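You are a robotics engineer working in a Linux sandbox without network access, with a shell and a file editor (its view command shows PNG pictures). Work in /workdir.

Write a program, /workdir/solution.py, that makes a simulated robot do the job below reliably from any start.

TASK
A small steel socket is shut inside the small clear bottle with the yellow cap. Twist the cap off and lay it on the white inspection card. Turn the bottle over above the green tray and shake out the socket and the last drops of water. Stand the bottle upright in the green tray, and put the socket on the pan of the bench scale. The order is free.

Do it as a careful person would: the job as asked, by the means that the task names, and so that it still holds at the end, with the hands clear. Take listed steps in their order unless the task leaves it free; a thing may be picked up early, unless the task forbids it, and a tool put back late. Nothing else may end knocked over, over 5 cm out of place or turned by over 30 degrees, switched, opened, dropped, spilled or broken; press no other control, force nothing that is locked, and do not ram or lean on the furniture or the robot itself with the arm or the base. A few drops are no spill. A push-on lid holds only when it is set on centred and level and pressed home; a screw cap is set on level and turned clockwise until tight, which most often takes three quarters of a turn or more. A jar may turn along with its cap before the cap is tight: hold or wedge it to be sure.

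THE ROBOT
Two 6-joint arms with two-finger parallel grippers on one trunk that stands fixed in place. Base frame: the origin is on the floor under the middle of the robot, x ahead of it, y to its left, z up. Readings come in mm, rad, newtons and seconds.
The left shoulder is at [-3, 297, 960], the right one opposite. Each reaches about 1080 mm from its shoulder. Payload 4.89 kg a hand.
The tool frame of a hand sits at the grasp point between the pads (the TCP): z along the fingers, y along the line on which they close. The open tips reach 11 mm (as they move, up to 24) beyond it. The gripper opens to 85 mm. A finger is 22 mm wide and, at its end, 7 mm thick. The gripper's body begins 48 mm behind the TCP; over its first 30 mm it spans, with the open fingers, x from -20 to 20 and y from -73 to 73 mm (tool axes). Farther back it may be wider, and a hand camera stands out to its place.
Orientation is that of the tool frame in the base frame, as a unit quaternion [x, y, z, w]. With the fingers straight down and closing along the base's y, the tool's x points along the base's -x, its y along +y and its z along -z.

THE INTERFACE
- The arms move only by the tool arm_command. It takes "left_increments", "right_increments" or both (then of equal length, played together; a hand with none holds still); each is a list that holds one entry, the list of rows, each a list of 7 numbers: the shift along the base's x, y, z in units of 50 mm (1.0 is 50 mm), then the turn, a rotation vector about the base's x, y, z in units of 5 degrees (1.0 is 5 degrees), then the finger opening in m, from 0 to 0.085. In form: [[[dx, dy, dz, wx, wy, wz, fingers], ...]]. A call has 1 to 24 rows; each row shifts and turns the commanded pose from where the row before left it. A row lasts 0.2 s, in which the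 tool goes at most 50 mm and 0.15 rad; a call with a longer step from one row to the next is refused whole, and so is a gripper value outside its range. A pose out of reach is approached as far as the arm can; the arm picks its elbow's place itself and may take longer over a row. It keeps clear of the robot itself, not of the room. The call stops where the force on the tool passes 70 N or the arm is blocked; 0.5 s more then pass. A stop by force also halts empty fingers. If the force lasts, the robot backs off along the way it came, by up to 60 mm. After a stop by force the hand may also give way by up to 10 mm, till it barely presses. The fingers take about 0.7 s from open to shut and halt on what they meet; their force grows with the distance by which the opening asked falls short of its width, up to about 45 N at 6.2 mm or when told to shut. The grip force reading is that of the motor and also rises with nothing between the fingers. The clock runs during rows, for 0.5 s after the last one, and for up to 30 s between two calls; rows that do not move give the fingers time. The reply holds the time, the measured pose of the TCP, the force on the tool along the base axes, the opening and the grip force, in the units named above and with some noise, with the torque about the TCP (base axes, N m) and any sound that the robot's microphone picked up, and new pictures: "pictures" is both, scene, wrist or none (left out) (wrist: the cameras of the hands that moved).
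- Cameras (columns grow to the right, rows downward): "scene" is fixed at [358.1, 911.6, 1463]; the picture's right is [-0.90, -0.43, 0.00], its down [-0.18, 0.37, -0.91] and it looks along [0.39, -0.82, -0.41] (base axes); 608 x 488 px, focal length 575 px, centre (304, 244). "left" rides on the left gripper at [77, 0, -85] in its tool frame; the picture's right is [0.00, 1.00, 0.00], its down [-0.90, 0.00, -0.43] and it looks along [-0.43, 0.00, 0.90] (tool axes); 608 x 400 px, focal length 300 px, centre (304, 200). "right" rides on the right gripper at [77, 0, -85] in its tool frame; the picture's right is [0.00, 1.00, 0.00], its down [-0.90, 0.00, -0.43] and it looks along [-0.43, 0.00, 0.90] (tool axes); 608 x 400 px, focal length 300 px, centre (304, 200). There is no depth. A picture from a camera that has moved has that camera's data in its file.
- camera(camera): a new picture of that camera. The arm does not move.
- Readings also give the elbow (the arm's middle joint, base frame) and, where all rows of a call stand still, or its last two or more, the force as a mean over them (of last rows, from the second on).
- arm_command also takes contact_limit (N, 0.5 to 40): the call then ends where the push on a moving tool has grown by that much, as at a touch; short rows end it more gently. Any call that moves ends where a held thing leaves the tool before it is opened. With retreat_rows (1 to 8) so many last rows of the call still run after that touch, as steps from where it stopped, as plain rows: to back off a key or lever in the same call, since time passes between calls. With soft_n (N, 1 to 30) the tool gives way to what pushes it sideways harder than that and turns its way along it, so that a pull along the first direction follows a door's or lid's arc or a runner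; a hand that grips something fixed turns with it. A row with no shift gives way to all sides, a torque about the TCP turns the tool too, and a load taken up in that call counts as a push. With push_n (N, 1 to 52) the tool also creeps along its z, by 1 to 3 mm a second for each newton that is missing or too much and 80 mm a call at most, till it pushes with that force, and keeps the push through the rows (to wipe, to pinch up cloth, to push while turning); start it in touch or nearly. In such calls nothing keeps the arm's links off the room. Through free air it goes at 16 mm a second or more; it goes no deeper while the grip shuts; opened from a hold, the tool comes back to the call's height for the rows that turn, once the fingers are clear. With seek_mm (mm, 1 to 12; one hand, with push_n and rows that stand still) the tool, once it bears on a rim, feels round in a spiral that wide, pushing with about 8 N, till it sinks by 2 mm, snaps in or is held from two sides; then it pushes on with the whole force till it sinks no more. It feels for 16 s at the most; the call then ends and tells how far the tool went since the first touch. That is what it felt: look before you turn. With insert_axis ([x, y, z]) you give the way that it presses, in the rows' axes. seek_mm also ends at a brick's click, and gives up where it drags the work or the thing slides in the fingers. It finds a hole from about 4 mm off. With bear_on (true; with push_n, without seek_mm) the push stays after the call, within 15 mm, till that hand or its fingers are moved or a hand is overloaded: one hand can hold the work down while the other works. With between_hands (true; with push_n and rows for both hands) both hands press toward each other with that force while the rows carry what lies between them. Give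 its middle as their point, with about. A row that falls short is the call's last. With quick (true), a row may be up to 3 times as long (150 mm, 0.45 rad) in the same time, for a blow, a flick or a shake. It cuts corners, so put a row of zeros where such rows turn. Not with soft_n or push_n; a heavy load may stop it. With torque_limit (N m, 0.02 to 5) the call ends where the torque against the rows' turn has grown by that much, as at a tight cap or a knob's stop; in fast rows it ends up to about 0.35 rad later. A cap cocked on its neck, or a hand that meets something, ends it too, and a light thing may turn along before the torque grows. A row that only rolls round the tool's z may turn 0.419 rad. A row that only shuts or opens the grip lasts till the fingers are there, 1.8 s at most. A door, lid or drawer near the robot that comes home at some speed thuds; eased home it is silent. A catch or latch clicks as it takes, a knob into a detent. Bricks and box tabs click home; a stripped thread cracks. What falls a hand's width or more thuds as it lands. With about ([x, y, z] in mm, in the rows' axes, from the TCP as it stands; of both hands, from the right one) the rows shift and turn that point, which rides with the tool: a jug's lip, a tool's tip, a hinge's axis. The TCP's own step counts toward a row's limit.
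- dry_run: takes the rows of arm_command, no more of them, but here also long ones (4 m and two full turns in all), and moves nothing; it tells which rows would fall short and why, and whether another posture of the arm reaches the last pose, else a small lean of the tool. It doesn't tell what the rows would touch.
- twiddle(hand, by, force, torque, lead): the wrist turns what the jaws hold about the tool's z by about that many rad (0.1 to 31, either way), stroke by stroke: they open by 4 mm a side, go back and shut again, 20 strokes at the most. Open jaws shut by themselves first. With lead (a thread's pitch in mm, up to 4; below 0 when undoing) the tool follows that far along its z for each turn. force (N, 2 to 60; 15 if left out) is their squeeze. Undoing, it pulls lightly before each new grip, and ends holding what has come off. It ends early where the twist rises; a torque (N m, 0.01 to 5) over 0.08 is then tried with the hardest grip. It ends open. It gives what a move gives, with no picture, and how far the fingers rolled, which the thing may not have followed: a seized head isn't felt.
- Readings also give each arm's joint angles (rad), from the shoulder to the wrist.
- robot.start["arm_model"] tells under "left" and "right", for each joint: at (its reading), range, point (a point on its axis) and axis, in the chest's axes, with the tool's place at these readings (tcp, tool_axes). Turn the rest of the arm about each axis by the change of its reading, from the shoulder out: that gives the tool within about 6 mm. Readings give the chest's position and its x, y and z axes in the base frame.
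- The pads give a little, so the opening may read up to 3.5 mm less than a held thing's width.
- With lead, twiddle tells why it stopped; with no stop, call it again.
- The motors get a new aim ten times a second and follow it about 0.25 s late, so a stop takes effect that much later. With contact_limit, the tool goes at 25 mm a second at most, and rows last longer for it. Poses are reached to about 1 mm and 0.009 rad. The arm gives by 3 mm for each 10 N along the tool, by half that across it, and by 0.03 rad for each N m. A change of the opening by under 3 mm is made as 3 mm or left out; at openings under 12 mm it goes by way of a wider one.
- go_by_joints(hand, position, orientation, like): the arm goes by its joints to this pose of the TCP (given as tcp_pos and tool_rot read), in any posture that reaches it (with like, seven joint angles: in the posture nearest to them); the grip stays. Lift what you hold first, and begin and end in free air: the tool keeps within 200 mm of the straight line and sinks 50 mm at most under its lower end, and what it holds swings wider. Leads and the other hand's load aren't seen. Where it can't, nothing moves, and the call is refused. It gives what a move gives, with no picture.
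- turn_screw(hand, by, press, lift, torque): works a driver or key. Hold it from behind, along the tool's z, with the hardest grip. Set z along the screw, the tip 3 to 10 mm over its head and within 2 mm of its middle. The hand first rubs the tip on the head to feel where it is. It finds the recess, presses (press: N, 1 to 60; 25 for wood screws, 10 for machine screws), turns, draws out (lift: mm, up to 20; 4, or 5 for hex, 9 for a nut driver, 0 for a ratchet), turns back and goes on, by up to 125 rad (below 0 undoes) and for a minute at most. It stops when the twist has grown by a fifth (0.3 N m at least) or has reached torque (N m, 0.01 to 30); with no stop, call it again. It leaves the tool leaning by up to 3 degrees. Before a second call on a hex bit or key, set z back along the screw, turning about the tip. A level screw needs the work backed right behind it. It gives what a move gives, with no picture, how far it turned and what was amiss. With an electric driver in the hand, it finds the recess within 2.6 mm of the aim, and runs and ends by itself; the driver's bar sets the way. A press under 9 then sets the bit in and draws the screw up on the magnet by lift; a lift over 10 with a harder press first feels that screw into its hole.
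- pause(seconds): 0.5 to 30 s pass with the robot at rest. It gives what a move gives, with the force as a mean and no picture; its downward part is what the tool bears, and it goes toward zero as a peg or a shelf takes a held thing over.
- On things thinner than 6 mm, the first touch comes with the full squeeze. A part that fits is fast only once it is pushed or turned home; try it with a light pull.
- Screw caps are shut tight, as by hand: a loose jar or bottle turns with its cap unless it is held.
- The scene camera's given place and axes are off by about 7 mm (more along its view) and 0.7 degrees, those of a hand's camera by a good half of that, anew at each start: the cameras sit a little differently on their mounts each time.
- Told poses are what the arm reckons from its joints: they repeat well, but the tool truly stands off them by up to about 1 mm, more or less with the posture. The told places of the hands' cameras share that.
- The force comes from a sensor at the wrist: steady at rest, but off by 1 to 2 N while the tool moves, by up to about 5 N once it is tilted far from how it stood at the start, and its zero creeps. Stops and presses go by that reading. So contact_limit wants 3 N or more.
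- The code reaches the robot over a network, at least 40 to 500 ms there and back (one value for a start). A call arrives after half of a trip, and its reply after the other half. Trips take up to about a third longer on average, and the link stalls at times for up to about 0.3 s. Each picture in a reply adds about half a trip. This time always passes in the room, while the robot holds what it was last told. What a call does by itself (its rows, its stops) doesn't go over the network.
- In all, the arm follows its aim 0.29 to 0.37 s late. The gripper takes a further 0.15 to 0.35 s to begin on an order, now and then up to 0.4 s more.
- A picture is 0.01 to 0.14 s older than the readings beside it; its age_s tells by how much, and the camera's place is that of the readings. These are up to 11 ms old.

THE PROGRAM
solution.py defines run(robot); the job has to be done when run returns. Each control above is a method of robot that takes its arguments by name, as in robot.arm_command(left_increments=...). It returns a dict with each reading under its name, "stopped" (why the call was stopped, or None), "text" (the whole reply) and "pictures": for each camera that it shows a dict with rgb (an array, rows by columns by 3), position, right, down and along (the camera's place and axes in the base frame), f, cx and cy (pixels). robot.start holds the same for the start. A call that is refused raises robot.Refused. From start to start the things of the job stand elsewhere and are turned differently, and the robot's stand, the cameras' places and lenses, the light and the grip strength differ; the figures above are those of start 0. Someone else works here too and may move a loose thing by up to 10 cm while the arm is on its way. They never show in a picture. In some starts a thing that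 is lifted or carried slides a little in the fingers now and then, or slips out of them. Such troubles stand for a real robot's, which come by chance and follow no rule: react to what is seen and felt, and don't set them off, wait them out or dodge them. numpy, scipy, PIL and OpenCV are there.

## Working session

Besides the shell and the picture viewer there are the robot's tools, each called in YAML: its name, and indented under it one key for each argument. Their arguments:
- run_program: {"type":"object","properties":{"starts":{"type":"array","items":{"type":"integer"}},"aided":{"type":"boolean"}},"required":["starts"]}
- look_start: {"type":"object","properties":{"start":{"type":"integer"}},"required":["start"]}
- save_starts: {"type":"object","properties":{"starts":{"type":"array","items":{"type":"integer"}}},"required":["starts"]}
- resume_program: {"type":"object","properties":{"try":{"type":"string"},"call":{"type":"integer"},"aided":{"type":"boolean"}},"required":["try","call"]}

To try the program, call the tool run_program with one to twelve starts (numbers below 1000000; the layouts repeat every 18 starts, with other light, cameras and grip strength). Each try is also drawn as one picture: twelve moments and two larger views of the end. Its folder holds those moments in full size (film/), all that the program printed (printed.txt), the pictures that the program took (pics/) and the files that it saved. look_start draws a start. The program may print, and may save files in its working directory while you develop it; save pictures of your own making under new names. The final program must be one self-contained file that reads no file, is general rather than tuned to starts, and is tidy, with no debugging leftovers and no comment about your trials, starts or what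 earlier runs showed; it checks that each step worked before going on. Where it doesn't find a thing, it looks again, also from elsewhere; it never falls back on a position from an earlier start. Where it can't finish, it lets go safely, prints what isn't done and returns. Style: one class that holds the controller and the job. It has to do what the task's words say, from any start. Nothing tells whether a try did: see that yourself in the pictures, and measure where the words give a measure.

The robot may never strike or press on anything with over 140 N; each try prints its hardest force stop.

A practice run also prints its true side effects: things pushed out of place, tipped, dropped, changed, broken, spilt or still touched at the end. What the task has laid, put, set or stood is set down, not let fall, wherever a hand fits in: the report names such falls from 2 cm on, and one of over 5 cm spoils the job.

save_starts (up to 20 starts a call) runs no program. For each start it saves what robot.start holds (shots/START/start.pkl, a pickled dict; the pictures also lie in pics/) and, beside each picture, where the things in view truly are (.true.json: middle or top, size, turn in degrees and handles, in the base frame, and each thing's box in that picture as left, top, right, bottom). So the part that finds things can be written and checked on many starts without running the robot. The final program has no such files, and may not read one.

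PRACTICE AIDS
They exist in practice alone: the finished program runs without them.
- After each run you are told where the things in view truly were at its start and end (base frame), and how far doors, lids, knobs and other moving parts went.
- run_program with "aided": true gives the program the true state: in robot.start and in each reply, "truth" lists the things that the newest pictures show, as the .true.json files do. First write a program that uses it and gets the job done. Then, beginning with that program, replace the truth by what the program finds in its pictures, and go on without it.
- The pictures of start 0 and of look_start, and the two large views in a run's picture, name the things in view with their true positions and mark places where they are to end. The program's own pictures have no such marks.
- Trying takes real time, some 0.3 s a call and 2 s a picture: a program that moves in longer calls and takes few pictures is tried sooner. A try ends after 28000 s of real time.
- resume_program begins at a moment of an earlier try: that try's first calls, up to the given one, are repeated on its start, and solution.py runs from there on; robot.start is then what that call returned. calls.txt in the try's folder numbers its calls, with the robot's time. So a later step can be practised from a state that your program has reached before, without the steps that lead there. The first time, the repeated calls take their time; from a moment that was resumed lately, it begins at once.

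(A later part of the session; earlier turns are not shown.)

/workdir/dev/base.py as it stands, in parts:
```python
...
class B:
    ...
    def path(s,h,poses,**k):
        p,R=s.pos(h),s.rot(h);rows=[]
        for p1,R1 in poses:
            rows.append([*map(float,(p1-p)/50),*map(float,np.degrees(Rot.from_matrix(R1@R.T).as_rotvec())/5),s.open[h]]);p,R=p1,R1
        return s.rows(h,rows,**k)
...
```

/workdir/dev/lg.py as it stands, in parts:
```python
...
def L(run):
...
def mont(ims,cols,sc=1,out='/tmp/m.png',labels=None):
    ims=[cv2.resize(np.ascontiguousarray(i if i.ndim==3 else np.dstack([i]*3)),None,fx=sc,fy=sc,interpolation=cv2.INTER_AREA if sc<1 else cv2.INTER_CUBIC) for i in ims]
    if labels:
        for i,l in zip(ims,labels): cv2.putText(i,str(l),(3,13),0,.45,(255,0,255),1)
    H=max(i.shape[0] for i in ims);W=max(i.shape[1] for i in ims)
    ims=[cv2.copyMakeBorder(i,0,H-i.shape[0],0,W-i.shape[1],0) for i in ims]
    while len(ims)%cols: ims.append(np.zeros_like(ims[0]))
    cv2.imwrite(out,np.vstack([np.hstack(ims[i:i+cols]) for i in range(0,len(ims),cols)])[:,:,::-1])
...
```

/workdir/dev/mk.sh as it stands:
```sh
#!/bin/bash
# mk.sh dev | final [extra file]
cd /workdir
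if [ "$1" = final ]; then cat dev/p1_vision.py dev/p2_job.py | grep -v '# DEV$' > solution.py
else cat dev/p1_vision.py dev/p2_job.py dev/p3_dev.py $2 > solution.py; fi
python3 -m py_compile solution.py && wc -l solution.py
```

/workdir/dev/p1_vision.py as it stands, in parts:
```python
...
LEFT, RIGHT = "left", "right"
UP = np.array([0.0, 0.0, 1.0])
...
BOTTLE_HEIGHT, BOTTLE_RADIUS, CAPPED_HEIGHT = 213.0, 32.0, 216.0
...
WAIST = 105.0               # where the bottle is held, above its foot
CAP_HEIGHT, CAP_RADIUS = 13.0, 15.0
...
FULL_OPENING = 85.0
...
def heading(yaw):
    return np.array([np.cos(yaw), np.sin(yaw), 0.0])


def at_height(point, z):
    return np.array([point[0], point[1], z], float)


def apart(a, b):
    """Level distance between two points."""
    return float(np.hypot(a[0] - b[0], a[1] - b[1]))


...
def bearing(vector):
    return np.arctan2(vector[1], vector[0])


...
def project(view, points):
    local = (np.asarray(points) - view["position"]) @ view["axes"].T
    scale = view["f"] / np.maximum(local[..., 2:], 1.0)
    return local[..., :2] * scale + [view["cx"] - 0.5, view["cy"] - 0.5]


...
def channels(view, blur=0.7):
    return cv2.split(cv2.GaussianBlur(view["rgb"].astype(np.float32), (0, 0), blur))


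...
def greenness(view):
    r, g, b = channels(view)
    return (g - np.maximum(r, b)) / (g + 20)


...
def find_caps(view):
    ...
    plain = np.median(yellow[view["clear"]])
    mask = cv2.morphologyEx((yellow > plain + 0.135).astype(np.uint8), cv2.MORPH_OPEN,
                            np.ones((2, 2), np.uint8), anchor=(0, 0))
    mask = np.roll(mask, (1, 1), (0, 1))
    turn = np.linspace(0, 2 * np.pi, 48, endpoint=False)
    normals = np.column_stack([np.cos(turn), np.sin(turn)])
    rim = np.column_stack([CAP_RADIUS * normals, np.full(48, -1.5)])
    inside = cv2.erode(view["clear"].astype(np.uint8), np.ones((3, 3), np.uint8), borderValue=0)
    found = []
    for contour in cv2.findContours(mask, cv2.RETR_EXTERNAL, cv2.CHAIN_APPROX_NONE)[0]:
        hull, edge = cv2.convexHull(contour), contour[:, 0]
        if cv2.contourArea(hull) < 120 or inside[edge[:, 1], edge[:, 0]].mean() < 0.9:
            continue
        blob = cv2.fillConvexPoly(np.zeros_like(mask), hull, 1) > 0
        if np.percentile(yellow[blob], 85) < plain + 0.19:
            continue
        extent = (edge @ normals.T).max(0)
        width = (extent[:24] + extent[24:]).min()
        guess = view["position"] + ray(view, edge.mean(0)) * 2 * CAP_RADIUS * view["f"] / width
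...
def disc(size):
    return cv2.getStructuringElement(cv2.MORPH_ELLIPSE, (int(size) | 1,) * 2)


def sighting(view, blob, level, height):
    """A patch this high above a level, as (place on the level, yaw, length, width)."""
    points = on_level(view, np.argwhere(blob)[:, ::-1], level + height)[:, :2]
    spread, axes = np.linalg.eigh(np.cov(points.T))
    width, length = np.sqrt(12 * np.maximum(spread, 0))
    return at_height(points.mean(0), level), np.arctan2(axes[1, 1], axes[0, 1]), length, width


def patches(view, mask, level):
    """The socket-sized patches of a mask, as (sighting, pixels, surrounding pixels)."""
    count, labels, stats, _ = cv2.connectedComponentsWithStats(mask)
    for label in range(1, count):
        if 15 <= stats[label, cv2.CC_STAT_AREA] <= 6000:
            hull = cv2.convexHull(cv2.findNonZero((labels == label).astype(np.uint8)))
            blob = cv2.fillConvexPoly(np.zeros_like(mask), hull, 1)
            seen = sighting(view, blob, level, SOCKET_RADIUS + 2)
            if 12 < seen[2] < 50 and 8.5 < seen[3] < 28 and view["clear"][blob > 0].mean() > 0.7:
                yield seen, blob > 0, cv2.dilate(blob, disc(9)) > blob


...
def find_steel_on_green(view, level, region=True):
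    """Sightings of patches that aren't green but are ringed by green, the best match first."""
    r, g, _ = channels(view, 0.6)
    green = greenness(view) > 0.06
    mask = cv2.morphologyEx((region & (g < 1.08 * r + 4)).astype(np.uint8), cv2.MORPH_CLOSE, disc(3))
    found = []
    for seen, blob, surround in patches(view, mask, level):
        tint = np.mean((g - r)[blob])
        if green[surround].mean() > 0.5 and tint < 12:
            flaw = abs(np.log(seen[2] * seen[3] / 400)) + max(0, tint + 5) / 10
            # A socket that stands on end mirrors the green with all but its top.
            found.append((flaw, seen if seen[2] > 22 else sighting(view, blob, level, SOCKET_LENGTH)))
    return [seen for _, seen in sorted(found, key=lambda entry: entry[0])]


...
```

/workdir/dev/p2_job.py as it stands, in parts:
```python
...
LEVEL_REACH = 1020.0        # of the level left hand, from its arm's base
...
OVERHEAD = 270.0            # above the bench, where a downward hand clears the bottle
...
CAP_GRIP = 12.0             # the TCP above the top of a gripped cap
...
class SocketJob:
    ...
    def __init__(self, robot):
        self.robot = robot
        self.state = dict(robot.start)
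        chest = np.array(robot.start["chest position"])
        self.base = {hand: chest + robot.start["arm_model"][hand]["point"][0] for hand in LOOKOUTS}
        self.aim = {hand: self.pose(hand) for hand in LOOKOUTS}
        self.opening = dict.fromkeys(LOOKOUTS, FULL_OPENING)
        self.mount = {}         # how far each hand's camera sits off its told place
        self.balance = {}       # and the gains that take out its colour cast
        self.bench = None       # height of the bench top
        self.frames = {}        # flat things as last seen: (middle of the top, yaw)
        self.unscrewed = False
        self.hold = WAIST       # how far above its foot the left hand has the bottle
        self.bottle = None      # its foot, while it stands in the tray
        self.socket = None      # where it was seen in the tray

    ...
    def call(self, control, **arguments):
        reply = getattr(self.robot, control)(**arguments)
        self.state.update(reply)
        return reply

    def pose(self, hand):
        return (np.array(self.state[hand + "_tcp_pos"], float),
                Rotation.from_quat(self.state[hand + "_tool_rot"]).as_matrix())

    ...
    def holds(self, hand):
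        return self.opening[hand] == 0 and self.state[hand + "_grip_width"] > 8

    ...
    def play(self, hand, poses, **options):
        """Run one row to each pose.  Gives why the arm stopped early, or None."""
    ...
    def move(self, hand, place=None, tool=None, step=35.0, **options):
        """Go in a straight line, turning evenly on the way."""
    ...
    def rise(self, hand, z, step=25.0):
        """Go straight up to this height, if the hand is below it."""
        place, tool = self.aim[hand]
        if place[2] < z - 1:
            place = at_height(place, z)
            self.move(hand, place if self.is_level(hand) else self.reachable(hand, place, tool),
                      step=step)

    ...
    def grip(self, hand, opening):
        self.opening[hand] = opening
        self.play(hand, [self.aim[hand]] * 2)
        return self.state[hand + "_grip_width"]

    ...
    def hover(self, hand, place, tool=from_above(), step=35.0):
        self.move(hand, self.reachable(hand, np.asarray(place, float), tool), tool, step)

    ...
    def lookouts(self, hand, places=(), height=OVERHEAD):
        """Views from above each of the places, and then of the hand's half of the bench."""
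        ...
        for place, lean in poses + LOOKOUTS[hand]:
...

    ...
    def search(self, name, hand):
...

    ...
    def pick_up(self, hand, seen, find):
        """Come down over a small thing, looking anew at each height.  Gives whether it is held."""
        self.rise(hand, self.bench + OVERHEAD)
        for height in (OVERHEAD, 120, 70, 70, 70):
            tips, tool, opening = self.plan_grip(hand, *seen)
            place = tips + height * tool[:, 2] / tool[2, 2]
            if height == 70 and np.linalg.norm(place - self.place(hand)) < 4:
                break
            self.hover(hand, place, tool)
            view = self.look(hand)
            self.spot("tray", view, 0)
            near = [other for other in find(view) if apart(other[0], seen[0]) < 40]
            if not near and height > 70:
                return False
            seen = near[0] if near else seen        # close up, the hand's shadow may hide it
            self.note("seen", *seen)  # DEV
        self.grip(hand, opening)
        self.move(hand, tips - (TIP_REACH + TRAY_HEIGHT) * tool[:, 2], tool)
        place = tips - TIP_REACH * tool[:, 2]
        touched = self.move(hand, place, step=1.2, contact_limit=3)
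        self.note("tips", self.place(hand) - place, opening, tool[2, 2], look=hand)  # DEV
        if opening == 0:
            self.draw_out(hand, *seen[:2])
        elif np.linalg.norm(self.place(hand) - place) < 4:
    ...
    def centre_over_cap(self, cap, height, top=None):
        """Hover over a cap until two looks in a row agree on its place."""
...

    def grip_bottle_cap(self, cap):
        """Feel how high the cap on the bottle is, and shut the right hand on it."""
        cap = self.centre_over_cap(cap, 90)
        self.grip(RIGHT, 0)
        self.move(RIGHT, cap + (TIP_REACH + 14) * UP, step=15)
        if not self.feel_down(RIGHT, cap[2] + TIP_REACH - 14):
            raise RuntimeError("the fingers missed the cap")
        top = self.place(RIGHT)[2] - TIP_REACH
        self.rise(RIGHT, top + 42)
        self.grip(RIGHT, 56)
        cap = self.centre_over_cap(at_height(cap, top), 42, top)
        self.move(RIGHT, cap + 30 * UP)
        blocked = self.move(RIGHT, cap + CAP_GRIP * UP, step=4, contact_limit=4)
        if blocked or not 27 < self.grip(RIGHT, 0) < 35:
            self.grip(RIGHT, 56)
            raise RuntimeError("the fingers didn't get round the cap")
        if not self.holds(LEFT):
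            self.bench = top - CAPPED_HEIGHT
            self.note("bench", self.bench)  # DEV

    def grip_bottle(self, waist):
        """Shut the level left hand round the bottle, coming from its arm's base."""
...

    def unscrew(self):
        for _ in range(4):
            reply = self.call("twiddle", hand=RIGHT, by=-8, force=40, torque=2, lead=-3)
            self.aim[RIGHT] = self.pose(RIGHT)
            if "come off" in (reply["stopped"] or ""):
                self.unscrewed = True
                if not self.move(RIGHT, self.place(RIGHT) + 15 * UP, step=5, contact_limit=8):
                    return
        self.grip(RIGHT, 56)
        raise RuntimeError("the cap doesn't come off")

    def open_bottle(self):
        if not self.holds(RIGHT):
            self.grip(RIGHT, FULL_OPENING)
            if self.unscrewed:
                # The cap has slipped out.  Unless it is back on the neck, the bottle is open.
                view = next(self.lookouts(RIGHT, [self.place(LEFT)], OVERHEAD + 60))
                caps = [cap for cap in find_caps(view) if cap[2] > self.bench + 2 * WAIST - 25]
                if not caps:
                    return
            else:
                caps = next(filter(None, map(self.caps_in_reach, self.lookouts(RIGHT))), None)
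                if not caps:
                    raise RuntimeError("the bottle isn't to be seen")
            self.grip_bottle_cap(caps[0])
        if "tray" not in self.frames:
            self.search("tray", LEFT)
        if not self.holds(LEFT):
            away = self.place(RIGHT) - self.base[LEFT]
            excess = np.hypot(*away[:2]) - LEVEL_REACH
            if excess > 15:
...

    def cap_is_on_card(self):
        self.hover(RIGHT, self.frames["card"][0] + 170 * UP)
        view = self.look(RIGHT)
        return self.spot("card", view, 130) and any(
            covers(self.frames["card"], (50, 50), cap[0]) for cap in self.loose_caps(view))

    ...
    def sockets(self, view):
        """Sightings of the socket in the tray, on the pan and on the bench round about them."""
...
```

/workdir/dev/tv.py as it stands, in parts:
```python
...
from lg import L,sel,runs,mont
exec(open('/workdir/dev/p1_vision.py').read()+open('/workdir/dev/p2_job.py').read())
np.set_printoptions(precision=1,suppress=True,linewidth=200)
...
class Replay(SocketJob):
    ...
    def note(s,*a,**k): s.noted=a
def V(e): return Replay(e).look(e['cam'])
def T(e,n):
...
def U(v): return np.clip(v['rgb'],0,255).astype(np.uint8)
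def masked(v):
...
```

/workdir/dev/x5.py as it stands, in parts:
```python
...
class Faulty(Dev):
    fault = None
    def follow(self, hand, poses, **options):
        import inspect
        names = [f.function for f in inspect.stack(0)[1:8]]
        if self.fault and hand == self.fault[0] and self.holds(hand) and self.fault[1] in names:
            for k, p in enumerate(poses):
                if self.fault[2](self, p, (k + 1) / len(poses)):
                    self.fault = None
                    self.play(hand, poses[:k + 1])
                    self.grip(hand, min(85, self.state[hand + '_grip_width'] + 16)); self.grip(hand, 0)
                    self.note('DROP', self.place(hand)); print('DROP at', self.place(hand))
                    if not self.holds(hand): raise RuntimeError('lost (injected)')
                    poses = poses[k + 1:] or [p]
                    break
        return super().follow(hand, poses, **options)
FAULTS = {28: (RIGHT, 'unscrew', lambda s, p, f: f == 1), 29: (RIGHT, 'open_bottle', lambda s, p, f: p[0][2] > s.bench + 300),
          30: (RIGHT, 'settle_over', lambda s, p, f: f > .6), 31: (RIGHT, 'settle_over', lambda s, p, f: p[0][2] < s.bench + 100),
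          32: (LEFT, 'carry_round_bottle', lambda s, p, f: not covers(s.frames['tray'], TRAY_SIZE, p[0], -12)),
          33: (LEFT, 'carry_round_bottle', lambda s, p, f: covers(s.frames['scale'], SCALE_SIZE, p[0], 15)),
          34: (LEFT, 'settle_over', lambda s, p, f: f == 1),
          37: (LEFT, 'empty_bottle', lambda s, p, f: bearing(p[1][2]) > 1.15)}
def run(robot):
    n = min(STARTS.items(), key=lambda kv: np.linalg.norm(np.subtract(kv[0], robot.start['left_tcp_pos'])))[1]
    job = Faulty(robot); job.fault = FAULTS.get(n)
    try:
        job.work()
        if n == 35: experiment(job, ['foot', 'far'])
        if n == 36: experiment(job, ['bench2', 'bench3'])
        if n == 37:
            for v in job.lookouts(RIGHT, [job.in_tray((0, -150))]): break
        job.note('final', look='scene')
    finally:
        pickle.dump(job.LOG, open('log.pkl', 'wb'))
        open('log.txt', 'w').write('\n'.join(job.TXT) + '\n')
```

View /tmp/m.png

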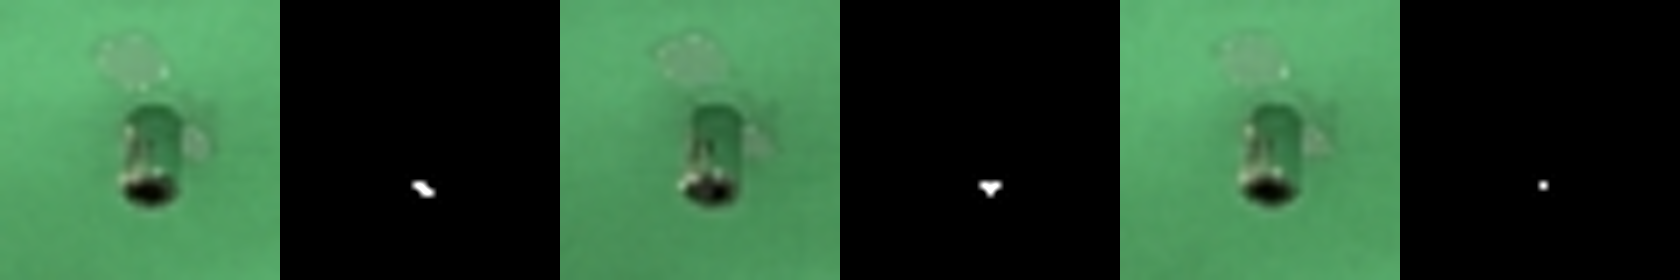

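```bash
cd /workdir && cat > /tmp/a.py <<'E'
import sys;sys.path.insert(0,'/workdir/dev')
from tv import *
ims=[];lb=[]
for r,s0 in (('024_start35',[889,365,892]),('024_start36',[653,-61,888]),('024_start32',[822,211,894])):
    l=L(r);k=0
    for i,e in enumerate(l):
        s=T(e,'10 mm socket')
        if e['cam']=='left' and s is not None and np.linalg.norm(s-s0)<4:
            R=Replay(e);v=V(e);f=R.sockets(v)
            p=project(v,s).astype(int)
            print(r,i,e['tag'],v['tcp'],p,[np.round(x[0]-s) for x in f]) if k<14 else 0
            if k<10 and 0<=p[0]<608 and 0<=p[1]<400:
                im=cv2.copyMakeBorder(U(v),45,45,45,45,0);ims.append(im[p[1]:p[1]+90,p[0]:p[0]+90]);lb.append(f'{r[-2:]} {i} {len(f)} {v["clear"][p[1],p[0]]}')
            k+=1
mont(ims,10,2,labels=lb)
E
python3 /tmp/a.py
```

```text
024_start35 82 truth/experiment [ 850.5  335.3 1149.1] [302  61] [array([ 5., -1., -8.])]
024_start35 83 lookouts/weigh_socket [ 719.3  296.5 1180.4] [350 240] []
024_start35 84 lookouts/fetch [ 845.3  368.6 1149.5] [299 165] [array([ 4., -1., -8.])]
024_start35 85 pick_up/fetch [ 795.3  279.6 1162.6] [305 117] []
024_start35 86 lookouts/fetch [ 755.5  226.1 1149.7] [408 229] []
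024_start35 87 lookouts/fetch [ 735.   365.5 1149.6] [303 242] [array([ 6., -1., -8.])]
024_start35 88 pick_up/fetch [ 803.2  274.2 1161.7] [307 116] []
024_start35 89 lookouts/fetch [ 832.   267.4 1149.7] [383 175] [array([ 3., -1., -8.])]
024_start35 90 pick_up/fetch [ 794.3  281.3 1162.4] [305 117] []
024_start35 91 lookouts/fetch [ 846.1  390.8 1149.9] [280 163] [array([ 4., -2., -8.])]
024_start35 92 pick_up/fetch [ 795.9  279.9 1162.6] [307 117] []
024_start35 93 lookouts/fetch [ 745.2   37.6 1150.3] [546 234] [array([ 0.,  0., -8.])]
024_start35 94 pick_up/fetch [ 790.4  284.4 1161.8] [303 118] []
024_start35 95 lookouts/fetch [ 602.7  300.8 1249.9] [337 246] []
024_start36 88 truth/experiment [ 694.6  -53.8 1147.9] [261 106] [array([-1.,  7., -8.])]
024_start36 89 lookouts/weigh_socket [ 669.2  320.7 1178.9] [-13 109] []
024_start36 90 lookouts/fetch [ 688.2  -50.5 1148.7] [289  95] [array([-4.,  4., -8.])]
024_start36 91 pick_up/fetch [ 648.6  -66.  1152.3] [296 130] []
024_start36 92 lookouts/fetch [ 685.5  249.1 1149.4] [19 97] [array([-1., -1., -8.])]
024_start36 93 pick_up/fetch [ 649.7  -70.6 1151.5] [298 135] []
024_start36 94 lookouts/fetch [ 685.2  389.3 1149. ] [-108  101] []
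024_start36 95 lookouts/fetch [ 826.1  253.7 1149. ] [-54 -65] []
024_start36 96 lookouts/fetch [ 843.7  390.2 1149. ] [-223  -91] []
024_start36 97 lookouts/fetch [ 734.2   38.4 1148.8] [202  48] [array([-3.,  2., -8.])]
024_start36 98 pick_up/fetch [ 649.1  -67.6 1151.3] [297 132] []
024_start36 99 lookouts/fetch [ 599.7  298.8 1247.4] [ 58 124] [array([-3.,  0., -8.])]
024_start36 100 pick_up/fetch [ 647.6  -68.9 1151.7] [296 134] []
024_start36 101 lookouts/fetch [ 558.5   98.7 1258.5] [196 121] [array([-137.,  369.,   -8.]), array([-4.,  2., -8.])]
024_start32 78 lookouts/weigh_socket [ 703.9  344.8 1178.9] [206 212] []
024_start32 79 lookouts/fetch [ 817.9  225.9 1148.7] [291 135] [array([  2.,   5., -14.])]
024_start32 80 pick_up/fetch [ 812.1  211.8 1151.6] [313 132] []
024_start32 81 lookouts/fetch [ 728.8  277.8 1149.1] [252 207] []
024_start32 82 lookouts/fetch [ 722.5  417.8 1148.7] [140 211] []
024_start32 83 lookouts/fetch [ 832.4  293.5 1148.6] [230 122] []
024_start32 84 lookouts/fetch [ 843.   424.8 1149.2] [107 112] []
024_start32 85 lookouts/fetch [ 732.4   91.9 1149. ] [401 204] []
024_start32 86 lookouts/fetch [ 597.8  302.9 1248.8] [251 224] []
024_start32 87 lookouts/fetch [ 557.7  102.4 1258.7] [362 213] []
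024_start32 88 lookouts/fetch [ 557.9  482.4 1258.9] [156 214] []
024_start32 89 lookouts/weigh_socket [ 704.3  348.4 1179.6] [204 212] []
024_start32 90 lookouts/fetch [ 558.2  482.1 1149.5] [122 308] []
024_start32 91 lookouts/fetch [ 727.  277. 1149.] [252 208] []
```

View /tmp/m.png

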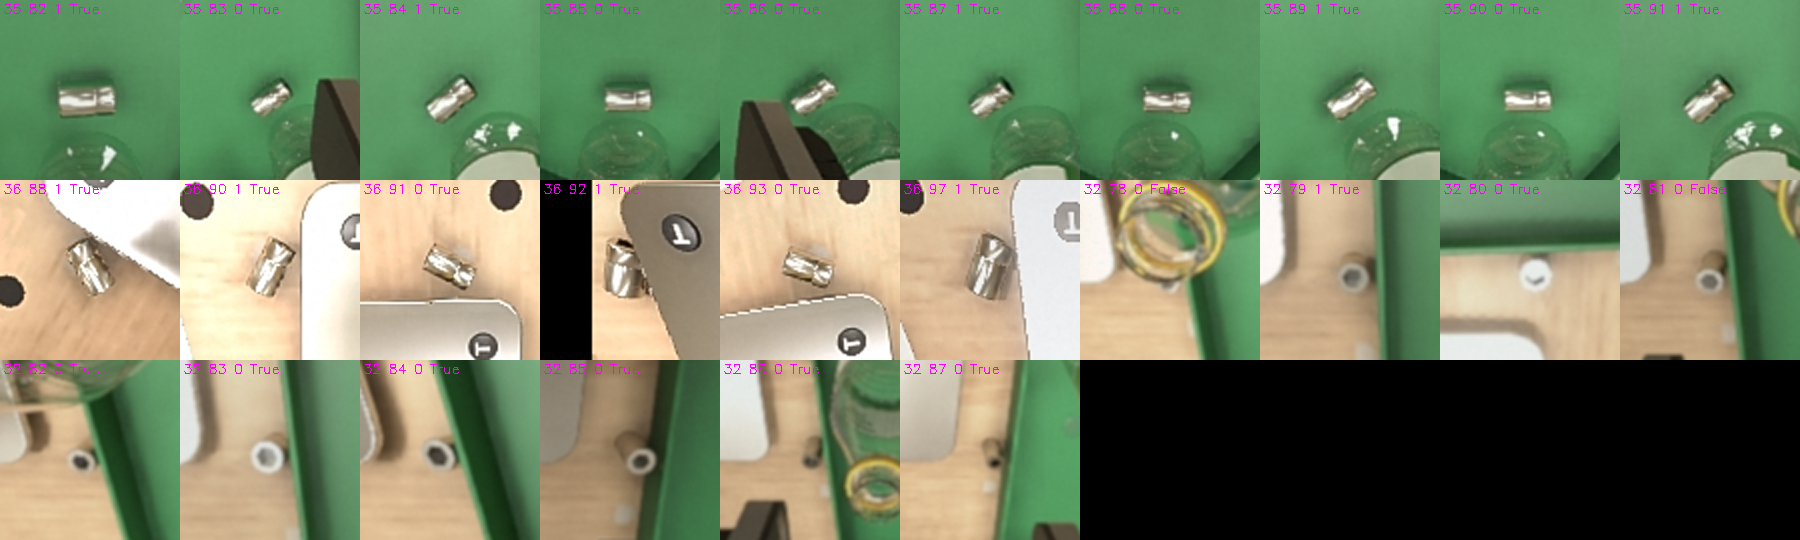

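```bash
cd /workdir && cat dev/t8.py dev/reg.py; cat > /tmp/a.py <<'E'
import sys;sys.path.insert(0,'/workdir/dev')
from tv import *
l=L('024_start35');ims=[]
for i in (83,85,86,88):
    e=l[i];v=V(e);r,g,_=channels(v,.6);green=greenness(v)>.06
    mask = cv2.morphologyEx(((g < 1.08 * r + 4)).astype(np.uint8), cv2.MORPH_CLOSE, disc(3))
    s0=T(e,'10 mm socket');p=project(v,s0).astype(int);s=np.s_[p[1]-25:p[1]+25,p[0]-25:p[0]+25]
    ims+=[masked(v)[s],mask[s]*255]
    n,lab=cv2.connectedComponents(mask);b=lab==lab[p[1],p[0]]
    print(i,b.sum(),sighting(v,b,884,10.5),[ (x[0],green[x[2]].mean(),np.mean((g-r)[x[1]])) for x in patches(v,mask,884) if apart(x[0][0],s0)<30])
mont(ims,8,4)
E
python3 /tmp/a.py
```

```text
from t2 import *
import sys
for r in [r for p in sys.argv[1:] for r in runs(p)]:
  for i,e in enumerate(L(r)):
    if e['cam']=='scene' or not e['tag'].startswith(('pick_socket','watch_tray','pick_up','lookouts','tips')) or 'tray' not in e['frames']: continue
    s=T(e,'10 mm socket')
    if s is None: continue
    R=Replay(e);v=V(e)
    if e['tag'].startswith('watch_tray'): R.spot('tray',v,30)
    f=find_steel_on_green(v,884,within_rim(v,R.frames['tray'])) if e['cam']=='right' else R.sockets_in_tray(v)
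    if s[2]>902:
        if f: print(r,i,e['tag'][:10],e['cam'],'FALSE',[(x[0][:2].round().tolist(),round(x[2]),round(x[3])) for x in f],s)
        continue
    d=[apart(x[0],s) for x in f];k=int(np.argmin(d)) if d else -1
    vis=v['clear'][tuple(np.clip(project(v,s).astype(int)[::-1],0,[399,607]))]
    print(r,i,e['tag'][:10],e['cam'],'h',round(v['position'][2]-884),'STAND' if s[2]>896 else 'lie','rank',k,'err',(f[k][0]-s)[:2] if f else '',*(np.round(f[k][2:],1) if f else ''),'' if vis else 'hidden',[x[0][:2].round().tolist() for i,x in enumerate(f) if i!=k] or '')
# offline regression of the detectors on logged runs
from tv import *
import sys,collections
from multiprocessing import Pool
NAMES={'card':'card','scale':'bench scale','tray':'green finished parts tray'}
def one(r):
    S=collections.defaultdict(list);bad=[]
    for i,e in enumerate(L(r)):
        if e['cam']=='scene' or e['tag']=='start' or e['tag'].startswith('see_hold'): continue
        R=Replay(e);v=V(e);tag=e['tag'];lid=T(e,'lid')
        if e['cam']==RIGHT and lid is not None and not R.holds(RIGHT) and tag.startswith(('centre','cap_is','pick_up','lookouts')):
            q=project(v,lid+5*UP).astype(int)
            if 20<q[0]<588 and 20<q[1]<380 and v['clear'][q[1],q[0]]:
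                d=[np.linalg.norm(c-lid-6.5*UP) for c in find_caps(v)];S['cap'].append(min(d,default=999))
                if not d or d[0]>20 or len(d)>1: bad.append((i,'cap',np.round(d).tolist()))
        name={'settle_over/lay_cap':'card','settle_over/weigh_socket':'scale'}.get(tag) or {'cap_is_on_card':'card','socket_is_on_pan':'scale','watch_tray':'tray'}.get(tag.split('/')[0])
        if name and name in R.frames and T(e,NAMES[name]) is not None:
            R.spot(name,v,130);S[name].append(R.noted[1]);S[name+'_err'].append(apart(R.noted[2],T(e,NAMES[name])))
        if tag.startswith('socket_is_on_pan') and T(e,'10 mm socket') is not None:
            d=[apart(x[0],T(e,'10 mm socket')) for x in R.sockets_on_pan(v)];S['pan'].append(min(d,default=999))
            if len(d)!=1: bad.append((i,'pan',d))
        if tag.startswith('bottle_stands'):
            b=at_height(T(e,'water bottle'),884);R.bottle_stands(b+[3,-2,0],12 if "confirm" in tag else 45);S['stand_'+tag[14:19]].append(R.noted[1])
    return r,dict(S),bad
if __name__=='__main__':
    A=collections.defaultdict(list)
    for r,S,bad in Pool(2).map(one,[r for p in sys.argv[1:] for r in runs(p)]):
        if bad: print(r,bad)
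        for k in S: A[k]+=S[k]
    for k,x in A.items(): print(k,len(x),np.percentile(x,[0,10,50,90,100]).round(2).tolist())
83 68681 (array([780. , 394.3, 884. ]), np.float64(1.7110264762954013), np.float64(518.6965787522873), np.float64(334.81541566350205)) []
85 72651 (array([832. , 473.5, 884. ]), np.float64(1.6395945905043336), np.float64(820.6308337929676), np.float64(317.86304788862634)) []
86 189 (array([892.2, 365.7, 884. ]), np.float64(2.3000924431900187), np.float64(28.00602133819335), np.float64(13.840453934945653)) []
88 71851 (array([830.5, 464.9, 884. ]), np.float64(1.6639821085365376), np.float64(803.1493125582675), np.float64(320.30567193426134)) []
```

View /tmp/m.png

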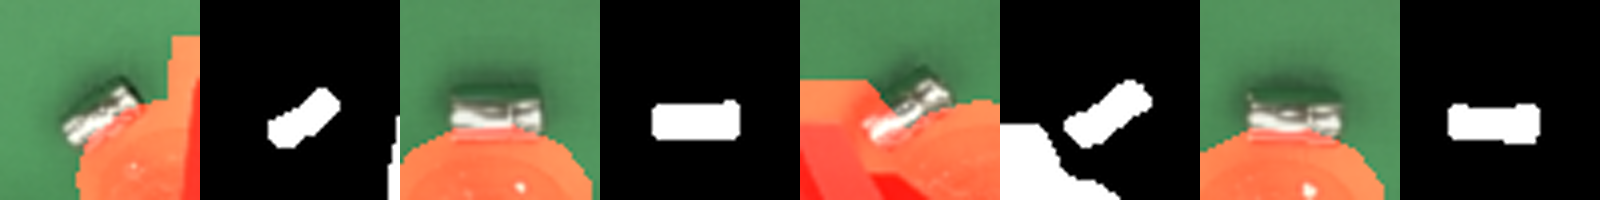

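```bash
cd /workdir && python3 dev/t8.py 022 024 > /tmp/t8_old.txt; python3 - <<'E'
import re
p='/workdir/dev/p1_vision.py';s=open(p).read()
s=s.replace('view["clear"][blob > 0].mean() > 0.7','view["clear"][blob > 0].mean() > 0.4')
old=s[s.index('    mask = cv2.morphologyEx((region & (g < 1.08'):s.index('    found = []\n    for seen, blob, surround in patches(view, mask, level):\n        tint')]
new='''    bore = g < 0.55 * cv2.morphologyEx(g, cv2.MORPH_CLOSE, disc(11))
    mask = (region & (bore | (g < 1.08 * r + 4))).astype(np.uint8)
    mask = cv2.morphologyEx(mask, cv2.MORPH_CLOSE, disc(3))
'''
s=s.replace(old,new);open(p,'w').write(s)
E
python3 dev/t8.py 022 024 > /tmp/t8_new.txt; wc -l /tmp/t8_*.txt; for f in old new; do echo $f; grep -c FALSE /tmp/t8_$f.txt; grep "rank -1" /tmp/t8_$f.txt | grep -vc hidden; grep -c '\[\[' /tmp/t8_$f.txt; done; diff <(cut -d' ' -f1-9 /tmp/t8_old.txt) <(cut -d' ' -f1-9 /tmp/t8_new.txt) | grep '^>' | head -40; grep '\[\[\|FALSE' /tmp/t8_new.txt | head -30
```

```text
  527 /tmp/t8_new.txt
  527 /tmp/t8_old.txt
 1054 total
old
0
175
1
new
0
147
1
> 022_start10 183 lookouts/f left h 444 lie rank -1
> 022_start14 55 watch_tray right h 410 lie rank 0
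> 022_start18 61 watch_tray right h 406 STAND rank -1
> 022_start21 61 watch_tray right h 407 lie rank -1
> 022_start23 62 watch_tray right h 416 lie rank -1
> 022_start24 66 watch_tray right h 407 lie rank 0
> 022_start26 62 watch_tray right h 409 lie rank -1
> 022_start7 55 watch_tray right h 408 lie rank 0
> 024_start30 70 watch_tray right h 415 STAND rank -1
> 024_start30 78 watch_tray right h 415 STAND rank -1
> 024_start32 69 watch_tray right h 408 lie rank -1
> 024_start33 61 watch_tray right h 408 lie rank -1
> 024_start35 83 lookouts/w left h 379 lie rank 0
> 024_start35 85 pick_up/fe left h 321 lie rank 0
> 024_start35 86 lookouts/f left h 348 lie rank 0
> 024_start35 88 pick_up/fe left h 320 lie rank 0
> 024_start35 90 pick_up/fe left h 321 lie rank 0
> 024_start35 92 pick_up/fe left h 321 lie rank 0
> 024_start35 94 pick_up/fe left h 320 lie rank 0
> 024_start35 95 lookouts/f left h 440 lie rank 0
> 024_start35 98 lookouts/f left h 442 lie rank 0
> 024_start35 100 lookouts/f left h 348 lie rank 0
> 024_start35 101 lookouts/f left h 348 lie rank 0
> 024_start35 104 pick_up/fe left h 170 lie rank 0
> 024_start35 106 pick_up/fe left h 321 lie rank 0
> 024_start35 108 pick_up/fe left h 321 lie rank 0
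> 024_start35 110 pick_up/fe left h 321 lie rank 0
> 024_start35 111 lookouts/f left h 440 lie rank 0
> 024_start35 114 pick_up/fe left h 320 lie rank 0
> 024_start35 116 lookouts/f left h 349 lie rank 0
> 024_start35 117 lookouts/f left h 441 lie rank 0
> 024_start35 120 pick_up/fe left h 321 lie rank 0
> 024_start35 124 pick_up/fe left h 321 lie rank 0
> 024_start35 127 pick_up/fe left h 321 lie rank 0
> 024_start35 129 pick_up/fe left h 322 lie rank 0
> 024_start35 131 pick_up/fe left h 321 lie rank 0
> 024_start35 132 lookouts/f left h 348 lie rank 0
> 024_start35 133 lookouts/f left h 440 lie rank 0
> 024_start35 135 lookouts/f left h 443 lie rank 0
> 024_start35 137 lookouts/f left h 349 lie rank 0
022_start26 75 tips left h 109 lie rank 1 err [ 1.8 -5.5] 10.5 9.0  [[669.0, 421.0]]
```

```bash
cd /workdir && for f in old new; do echo $f; grep "watch_tray" /tmp/t8_$f.txt | awk '{print $1,$2,$7,$9,$NF}' | awk '{k=$1; a[k]=a[k]" "$2":"($4=="0"?"Y":"-") ($5=="hidden"?"h":"") ($3=="STAND"?"s":"")} END{for(k in a) print k,a[k]}' | sort; done; diff <(grep pick_up /tmp/t8_old.txt | grep -v "start35" ) <(grep pick_up /tmp/t8_new.txt | grep -v start35) | head -30
```

```text
old
022_start10  53:Y 78:Y 84:Y
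022_start13  56:Y 62:-h
022_start14  55:- 61:Y 64:Y
022_start18  55:-hs 61:Ys 66:-hs
022_start21  55:-h 61:Y 66:-h 67:-h
022_start23  56:-h 62:Y
022_start24  55:-h 61:Y 66:-
022_start25  55:Y 61:-
022_start26  56:-h 62:Y 67:-h
022_start27  56:-hs 62:Ys 67:-hs
022_start7  55:- 61:Y 66:-h
022_start8  55:- 61:Y 63:Y
024_start30  64:-hs 70:Ys 78:Ys
024_start31  64:-hs 70:-s 76:-hs 101:-hs 107:-s 113:-hs 138:-hs 144:-s 146:-s
024_start32  55:-h 61:Y 69:Y
024_start33  61:Y
024_start34  54:-h 60:Y 68:Y
024_start35  55:-h 61:Y 63:Y
024_start36  55:- 61:Y 69:Y
024_start37  54:- 60:Y 65:-h 73:Y 83:Y 92:Y
new
022_start10  53:Y 78:Y 84:Y
022_start13  56:Y 62:-h
022_start14  55:Y 61:Y 64:Y
022_start18  55:-hs 61:-s 66:-hs
022_start21  55:-h 61:- 66:-h 67:-h
022_start23  56:-h 62:-
022_start24  55:-h 61:Y 66:Y
022_start25  55:Y 61:-
022_start26  56:-h 62:- 67:-h
022_start27  56:-hs 62:Ys 67:-hs
022_start7  55:Y 61:Y 66:-h
022_start8  55:- 61:Y 63:Y
024_start30  64:-hs 70:-s 78:-s
024_start31  64:-hs 70:-s 76:-hs 101:-hs 107:-s 113:-hs 138:-hs 144:-s 146:-s
024_start32  55:-h 61:Y 69:-
024_start33  61:-
024_start34  54:-h 60:Y 68:Y
024_start35  55:-h 61:Y 63:Y
024_start36  55:Y 61:Y 69:Y
024_start37  54:- 60:Y 65:-h 73:- 83:Y 92:Y
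1,2c1,2
< 022_start10 89 pick_up/fe left h 361 lie rank 0 err [-0.   0.3] 27.8 10.2  
< 022_start10 90 pick_up/fe left h 211 lie rank 0 err [0.9 1.3] 28.4 11.2  
---
> 022_start10 89 pick_up/fe left h 361 lie rank 0 err [-0.   0.1] 28.3 10.1  
> 022_start10 90 pick_up/fe left h 211 lie rank 0 err [ 0.5 -0.3] 31.5 11.1  
4,7c4,7
< 022_start10 95 pick_up/fe left h 366 lie rank 0 err [-0.3  0.6] 29.0 11.9  
< 022_start10 96 pick_up/fe left h 216 lie rank 0 err [0.7 0.8] 28.4 12.1  
< 022_start10 97 pick_up/fe left h 166 lie rank 0 err [1.  0.6] 28.1 11.8  
< 022_start10 100 pick_up/fe left h 367 lie rank 0 err [0.3 0.6] 29.6 12.3  
---
> 022_start10 95 pick_up/fe left h 366 lie rank 0 err [-1.5 -1.5] 34.0 15.4  
> 022_start10 96 pick_up/fe left h 216 lie rank 0 err [-0.8  1.4] 29.9 13.3  
> 022_start10 97 pick_up/fe left h 166 lie rank 0 err [-0.4  1.3] 29.8 12.7  
> 022_start10 100 pick_up/fe left h 367 lie rank 0 err [ 0.3 -2. ] 33.8 14.8  
9,19c9,19
< 022_start10 102 pick_up/fe left h 166 lie rank 0 err [ 1.3 -1. ] 29.5 13.6  
< 022_start10 105 pick_up/fe left h 366 lie rank 0 err [0.8 0.6] 28.8 12.1  
< 022_start10 106 pick_up/fe left h 216 lie rank 0 err [ 1.1 -0.6] 28.9 13.9  
< 022_start10 107 pick_up/fe left h 166 lie rank 0 err [1.7 0.8] 28.5 12.0  
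< 022_start10 113 pick_up/fe left h 366 lie rank 0 err [0.7 1. ] 28.8 12.2  
< 022_start10 114 pick_up/fe left h 216 lie rank 0 err [1.  1.3] 28.3 11.9  
< 022_start10 115 pick_up/fe left h 166 lie rank 0 err [1.8 0.4] 28.1 12.0  
< 022_start10 118 pick_up/fe left h 366 lie rank 0 err [0.1 0.2] 28.7 11.9  
< 022_start10 119 pick_up/fe left h 216 lie rank 0 err [ 0.7 -0.8] 29.1 12.7  
< 022_start10 120 pick_up/fe left h 166 lie rank 0 err [ 1.1 -0.3] 28.5 11.9  
< 022_start10 122 pick_up/fe left h 357 lie rank 0 err [1.7 0.1] 28.1 12.8  
---
> 022_start10 102 pick_up/fe left h 166 lie rank 0 err [-0.4 -0.4] 31.0 15.2  
```

```bash
cd /workdir && python3 - <<'E'
p='/workdir/dev/p1_vision.py';s=open(p).read()
s=s.replace('''    bore = g < 0.55 * cv2.morphologyEx(g, cv2.MORPH_CLOSE, disc(11))
    mask = (region & (bore | (g < 1.08 * r + 4))).astype(np.uint8)
''','''    mask = (region & (g < 1.08 * r + 4)).astype(np.uint8)
''');open(p,'w').write(s)
p='/workdir/dev/p2_job.py';s=open(p).read()
def rep(a,b):
    global s
    assert s.count(a)==1,(s.count(a),a);s=s.replace(a,b)
rep('''        self.unscrewed = False
''','''        self.neck = None        # where the right hand last had the cap on the bottle
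''')
rep('''        cap = self.centre_over_cap(at_height(cap, top), 42, top)
        self.move(RIGHT, cap + 30 * UP)
        blocked = self.move(RIGHT, cap + CAP_GRIP * UP, step=4, contact_limit=4)
        if blocked or not 27 < self.grip(RIGHT, 0) < 35:
            self.grip(RIGHT, 56)
            raise RuntimeError("the fingers didn't get round the cap")
        if not self.holds(LEFT):
            self.bench = top - CAPPED_HEIGHT
            self.note("bench", self.bench)  # DEV
''','''        cap = self.centre_over_cap(at_height(cap, top), 42, top)
        if not self.shut_on_cap(cap + CAP_GRIP * UP):
            raise RuntimeError("the fingers didn't get round the cap")
        self.bench = top - CAPPED_HEIGHT
        self.note("bench", self.bench)  # DEV
''')
rep('''    def grip_bottle_cap(self, cap):
        """Feel how high the cap on the bottle is, and shut the right hand on it."""
        cap = self.centre_over_cap(cap, 90)
''','''    def shut_on_cap(self, place):
        """Sink the right hand to a place over the bottle and shut it.  Gives if it has the cap."""
        self.grip(RIGHT, 56)
        self.move(RIGHT, place + 18 * UP)
        blocked = self.move(RIGHT, place, step=4, contact_limit=4)
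        if not blocked and abs(self.grip(RIGHT, 0) - 2 * CAP_RADIUS - 2) < 3:
            return True
        self.grip(RIGHT, 56)
        return False

    def grip_bottle_cap(self):
        """Find the cap on the bottle, feel how high it is, and shut the right hand on it."""
        self.grip(RIGHT, FULL_OPENING)
        caps = next(filter(None, map(self.caps_in_reach, self.lookouts(RIGHT))), None)
        if not caps:
            raise RuntimeError("the bottle isn't to be seen")
        cap = self.centre_over_cap(caps[0], 90)
''')
a=s.index('    def unscrew(self):');b=s.index('    def cap_is_on_card')
s=s[:a]+'''    def unscrew(self):
        for _ in range(4):
            reply = self.call("twiddle", hand=RIGHT, by=-8, force=40, torque=2, lead=-3)
            self.aim[RIGHT] = self.pose(RIGHT)
            self.neck = self.place(RIGHT)
            if "come off" in (reply["stopped"] or "") and not self.move(
                    RIGHT, self.neck + 15 * UP, step=5, contact_limit=8):
                return
        self.grip(RIGHT, 56)
        raise RuntimeError("the cap doesn't come off")

    def open_bottle(self):
        if not self.holds(LEFT):
            if not self.holds(RIGHT):
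                self.grip_bottle_cap()
            if "tray" not in self.frames:
                self.search("tray", LEFT)
            place = self.place(RIGHT)
            excess = apart(place, self.base[LEFT]) - LEVEL_REACH
            if excess > 15:
                nearer = place - excess * heading(bearing(place - self.base[LEFT]))
                for stop in (place + 8 * UP, nearer + 8 * UP, nearer):
                    self.move(RIGHT, stop, step=5)
            self.grip_bottle(self.place(RIGHT) - (CAP_GRIP + CAPPED_HEIGHT - WAIST) * UP)
        # A cap that has slipped out may be back on the neck.  If it isn't, the bottle is open.
        if self.holds(RIGHT) or self.neck is None or self.shut_on_cap(self.neck):
            self.unscrew()
        self.hover(RIGHT, at_height(self.place(RIGHT), self.bench + BOTTLE_HEIGHT + 95), step=25)

'''+s[b:]
rep('''        self.rise(hand, self.bench + OVERHEAD)
        for height in (OVERHEAD, 120, 70, 70, 70):
''','''        self.rise(hand, self.bench + OVERHEAD)
        confirmed = False
        for height in (OVERHEAD, 120, 70, 70, 70):
''')
rep('''            if not near and height > 70:
                return False
            seen = near[0] if near else seen        # close up, the hand's shadow may hide it
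''','''            if near:
                seen, confirmed = near[0], True
            elif height == 120 and not confirmed:   # glare or shadow may hide it in any one view
                return False
''')
open(p,'w').write(s)
E
grep -n "unscrewed" dev/*.py | grep -v "^dev/x[1-4]" | head; sed -n '/def pick_up/,/def fetch/p' dev/p2_job.py
```

```text
    def pick_up(self, hand, seen, find):
        """Come down over a small thing, looking anew at each height.  Gives whether it is held."""
        self.rise(hand, self.bench + OVERHEAD)
        confirmed = False
        for height in (OVERHEAD, 120, 70, 70, 70):
            tips, tool, opening = self.plan_grip(hand, *seen)
            place = tips + height * tool[:, 2] / tool[2, 2]
            if height == 70 and np.linalg.norm(place - self.place(hand)) < 4:
                break
            self.hover(hand, place, tool)
            view = self.look(hand)
            self.spot("tray", view, 0)
            near = [other for other in find(view) if apart(other[0], seen[0]) < 40]
            if near:
                seen, confirmed = near[0], True
            elif height == 120 and not confirmed:   # glare or shadow may hide it in any one view
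                return False
            self.note("seen", *seen)  # DEV
        self.grip(hand, opening)
        self.move(hand, tips - (TIP_REACH + TRAY_HEIGHT) * tool[:, 2], tool)
        place = tips - TIP_REACH * tool[:, 2]
        touched = self.move(hand, place, step=1.2, contact_limit=3)
        self.note("tips", self.place(hand) - place, opening, tool[2, 2], look=hand)  # DEV
        if opening == 0:
            self.draw_out(hand, *seen[:2])
        elif np.linalg.norm(self.place(hand) - place) < 4:
            self.move(hand, self.place(hand) + 2 * touched * UP)
            if 10 < self.grip(hand, 0) < 35:
                return True
            self.grip(hand, opening)
        self.move(hand, self.place(hand) - 50 * tool[:, 2])
        self.grip(hand, 56)
        return False

    def fetch(self, hand, name, find, places):
```

```bash
cd /workdir && sed -i 's/if not blocked and abs(self.grip(RIGHT, 0) - 2 \* CAP_RADIUS - 2) < 3:/if not blocked and 29 < self.grip(RIGHT, 0) < 35:/' dev/p2_job.py && python3 - <<'E'
p='/workdir/dev/x5.py';s=open(p).read()
s=s.replace("                    self.play(hand, poses[:k + 1])\n","                    self.play(hand, poses[:k + 1])\n                    if self.aside is not None: self.play(hand, [(p[0] + self.aside, p[1])])\n")
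s=s.replace("    fault = None\n","    fault = None; aside = None\n",1)
s=s.replace("          30: (RIGHT, 'settle_over', lambda s, p, f: f > .6), 31: (RIGHT, 'settle_over', lambda s, p, f: p[0][2] < s.bench + 100),","          30: (RIGHT, 'unscrew', lambda s, p, f: f == 1), 31: (RIGHT, 'open_bottle', lambda s, p, f: p[0][2] > s.bench + 300),")
s=s.replace("job.fault = FAULTS.get(n)","job.fault = FAULTS.get(n); job.aside = {30: np.array([4., -6, 0]), 31: np.array([10., -25, 0])}.get(n)")
open(p,'w').write(s)
E
dev/mk.sh dev dev/x5.py
```

```text
1215 solution.py
```

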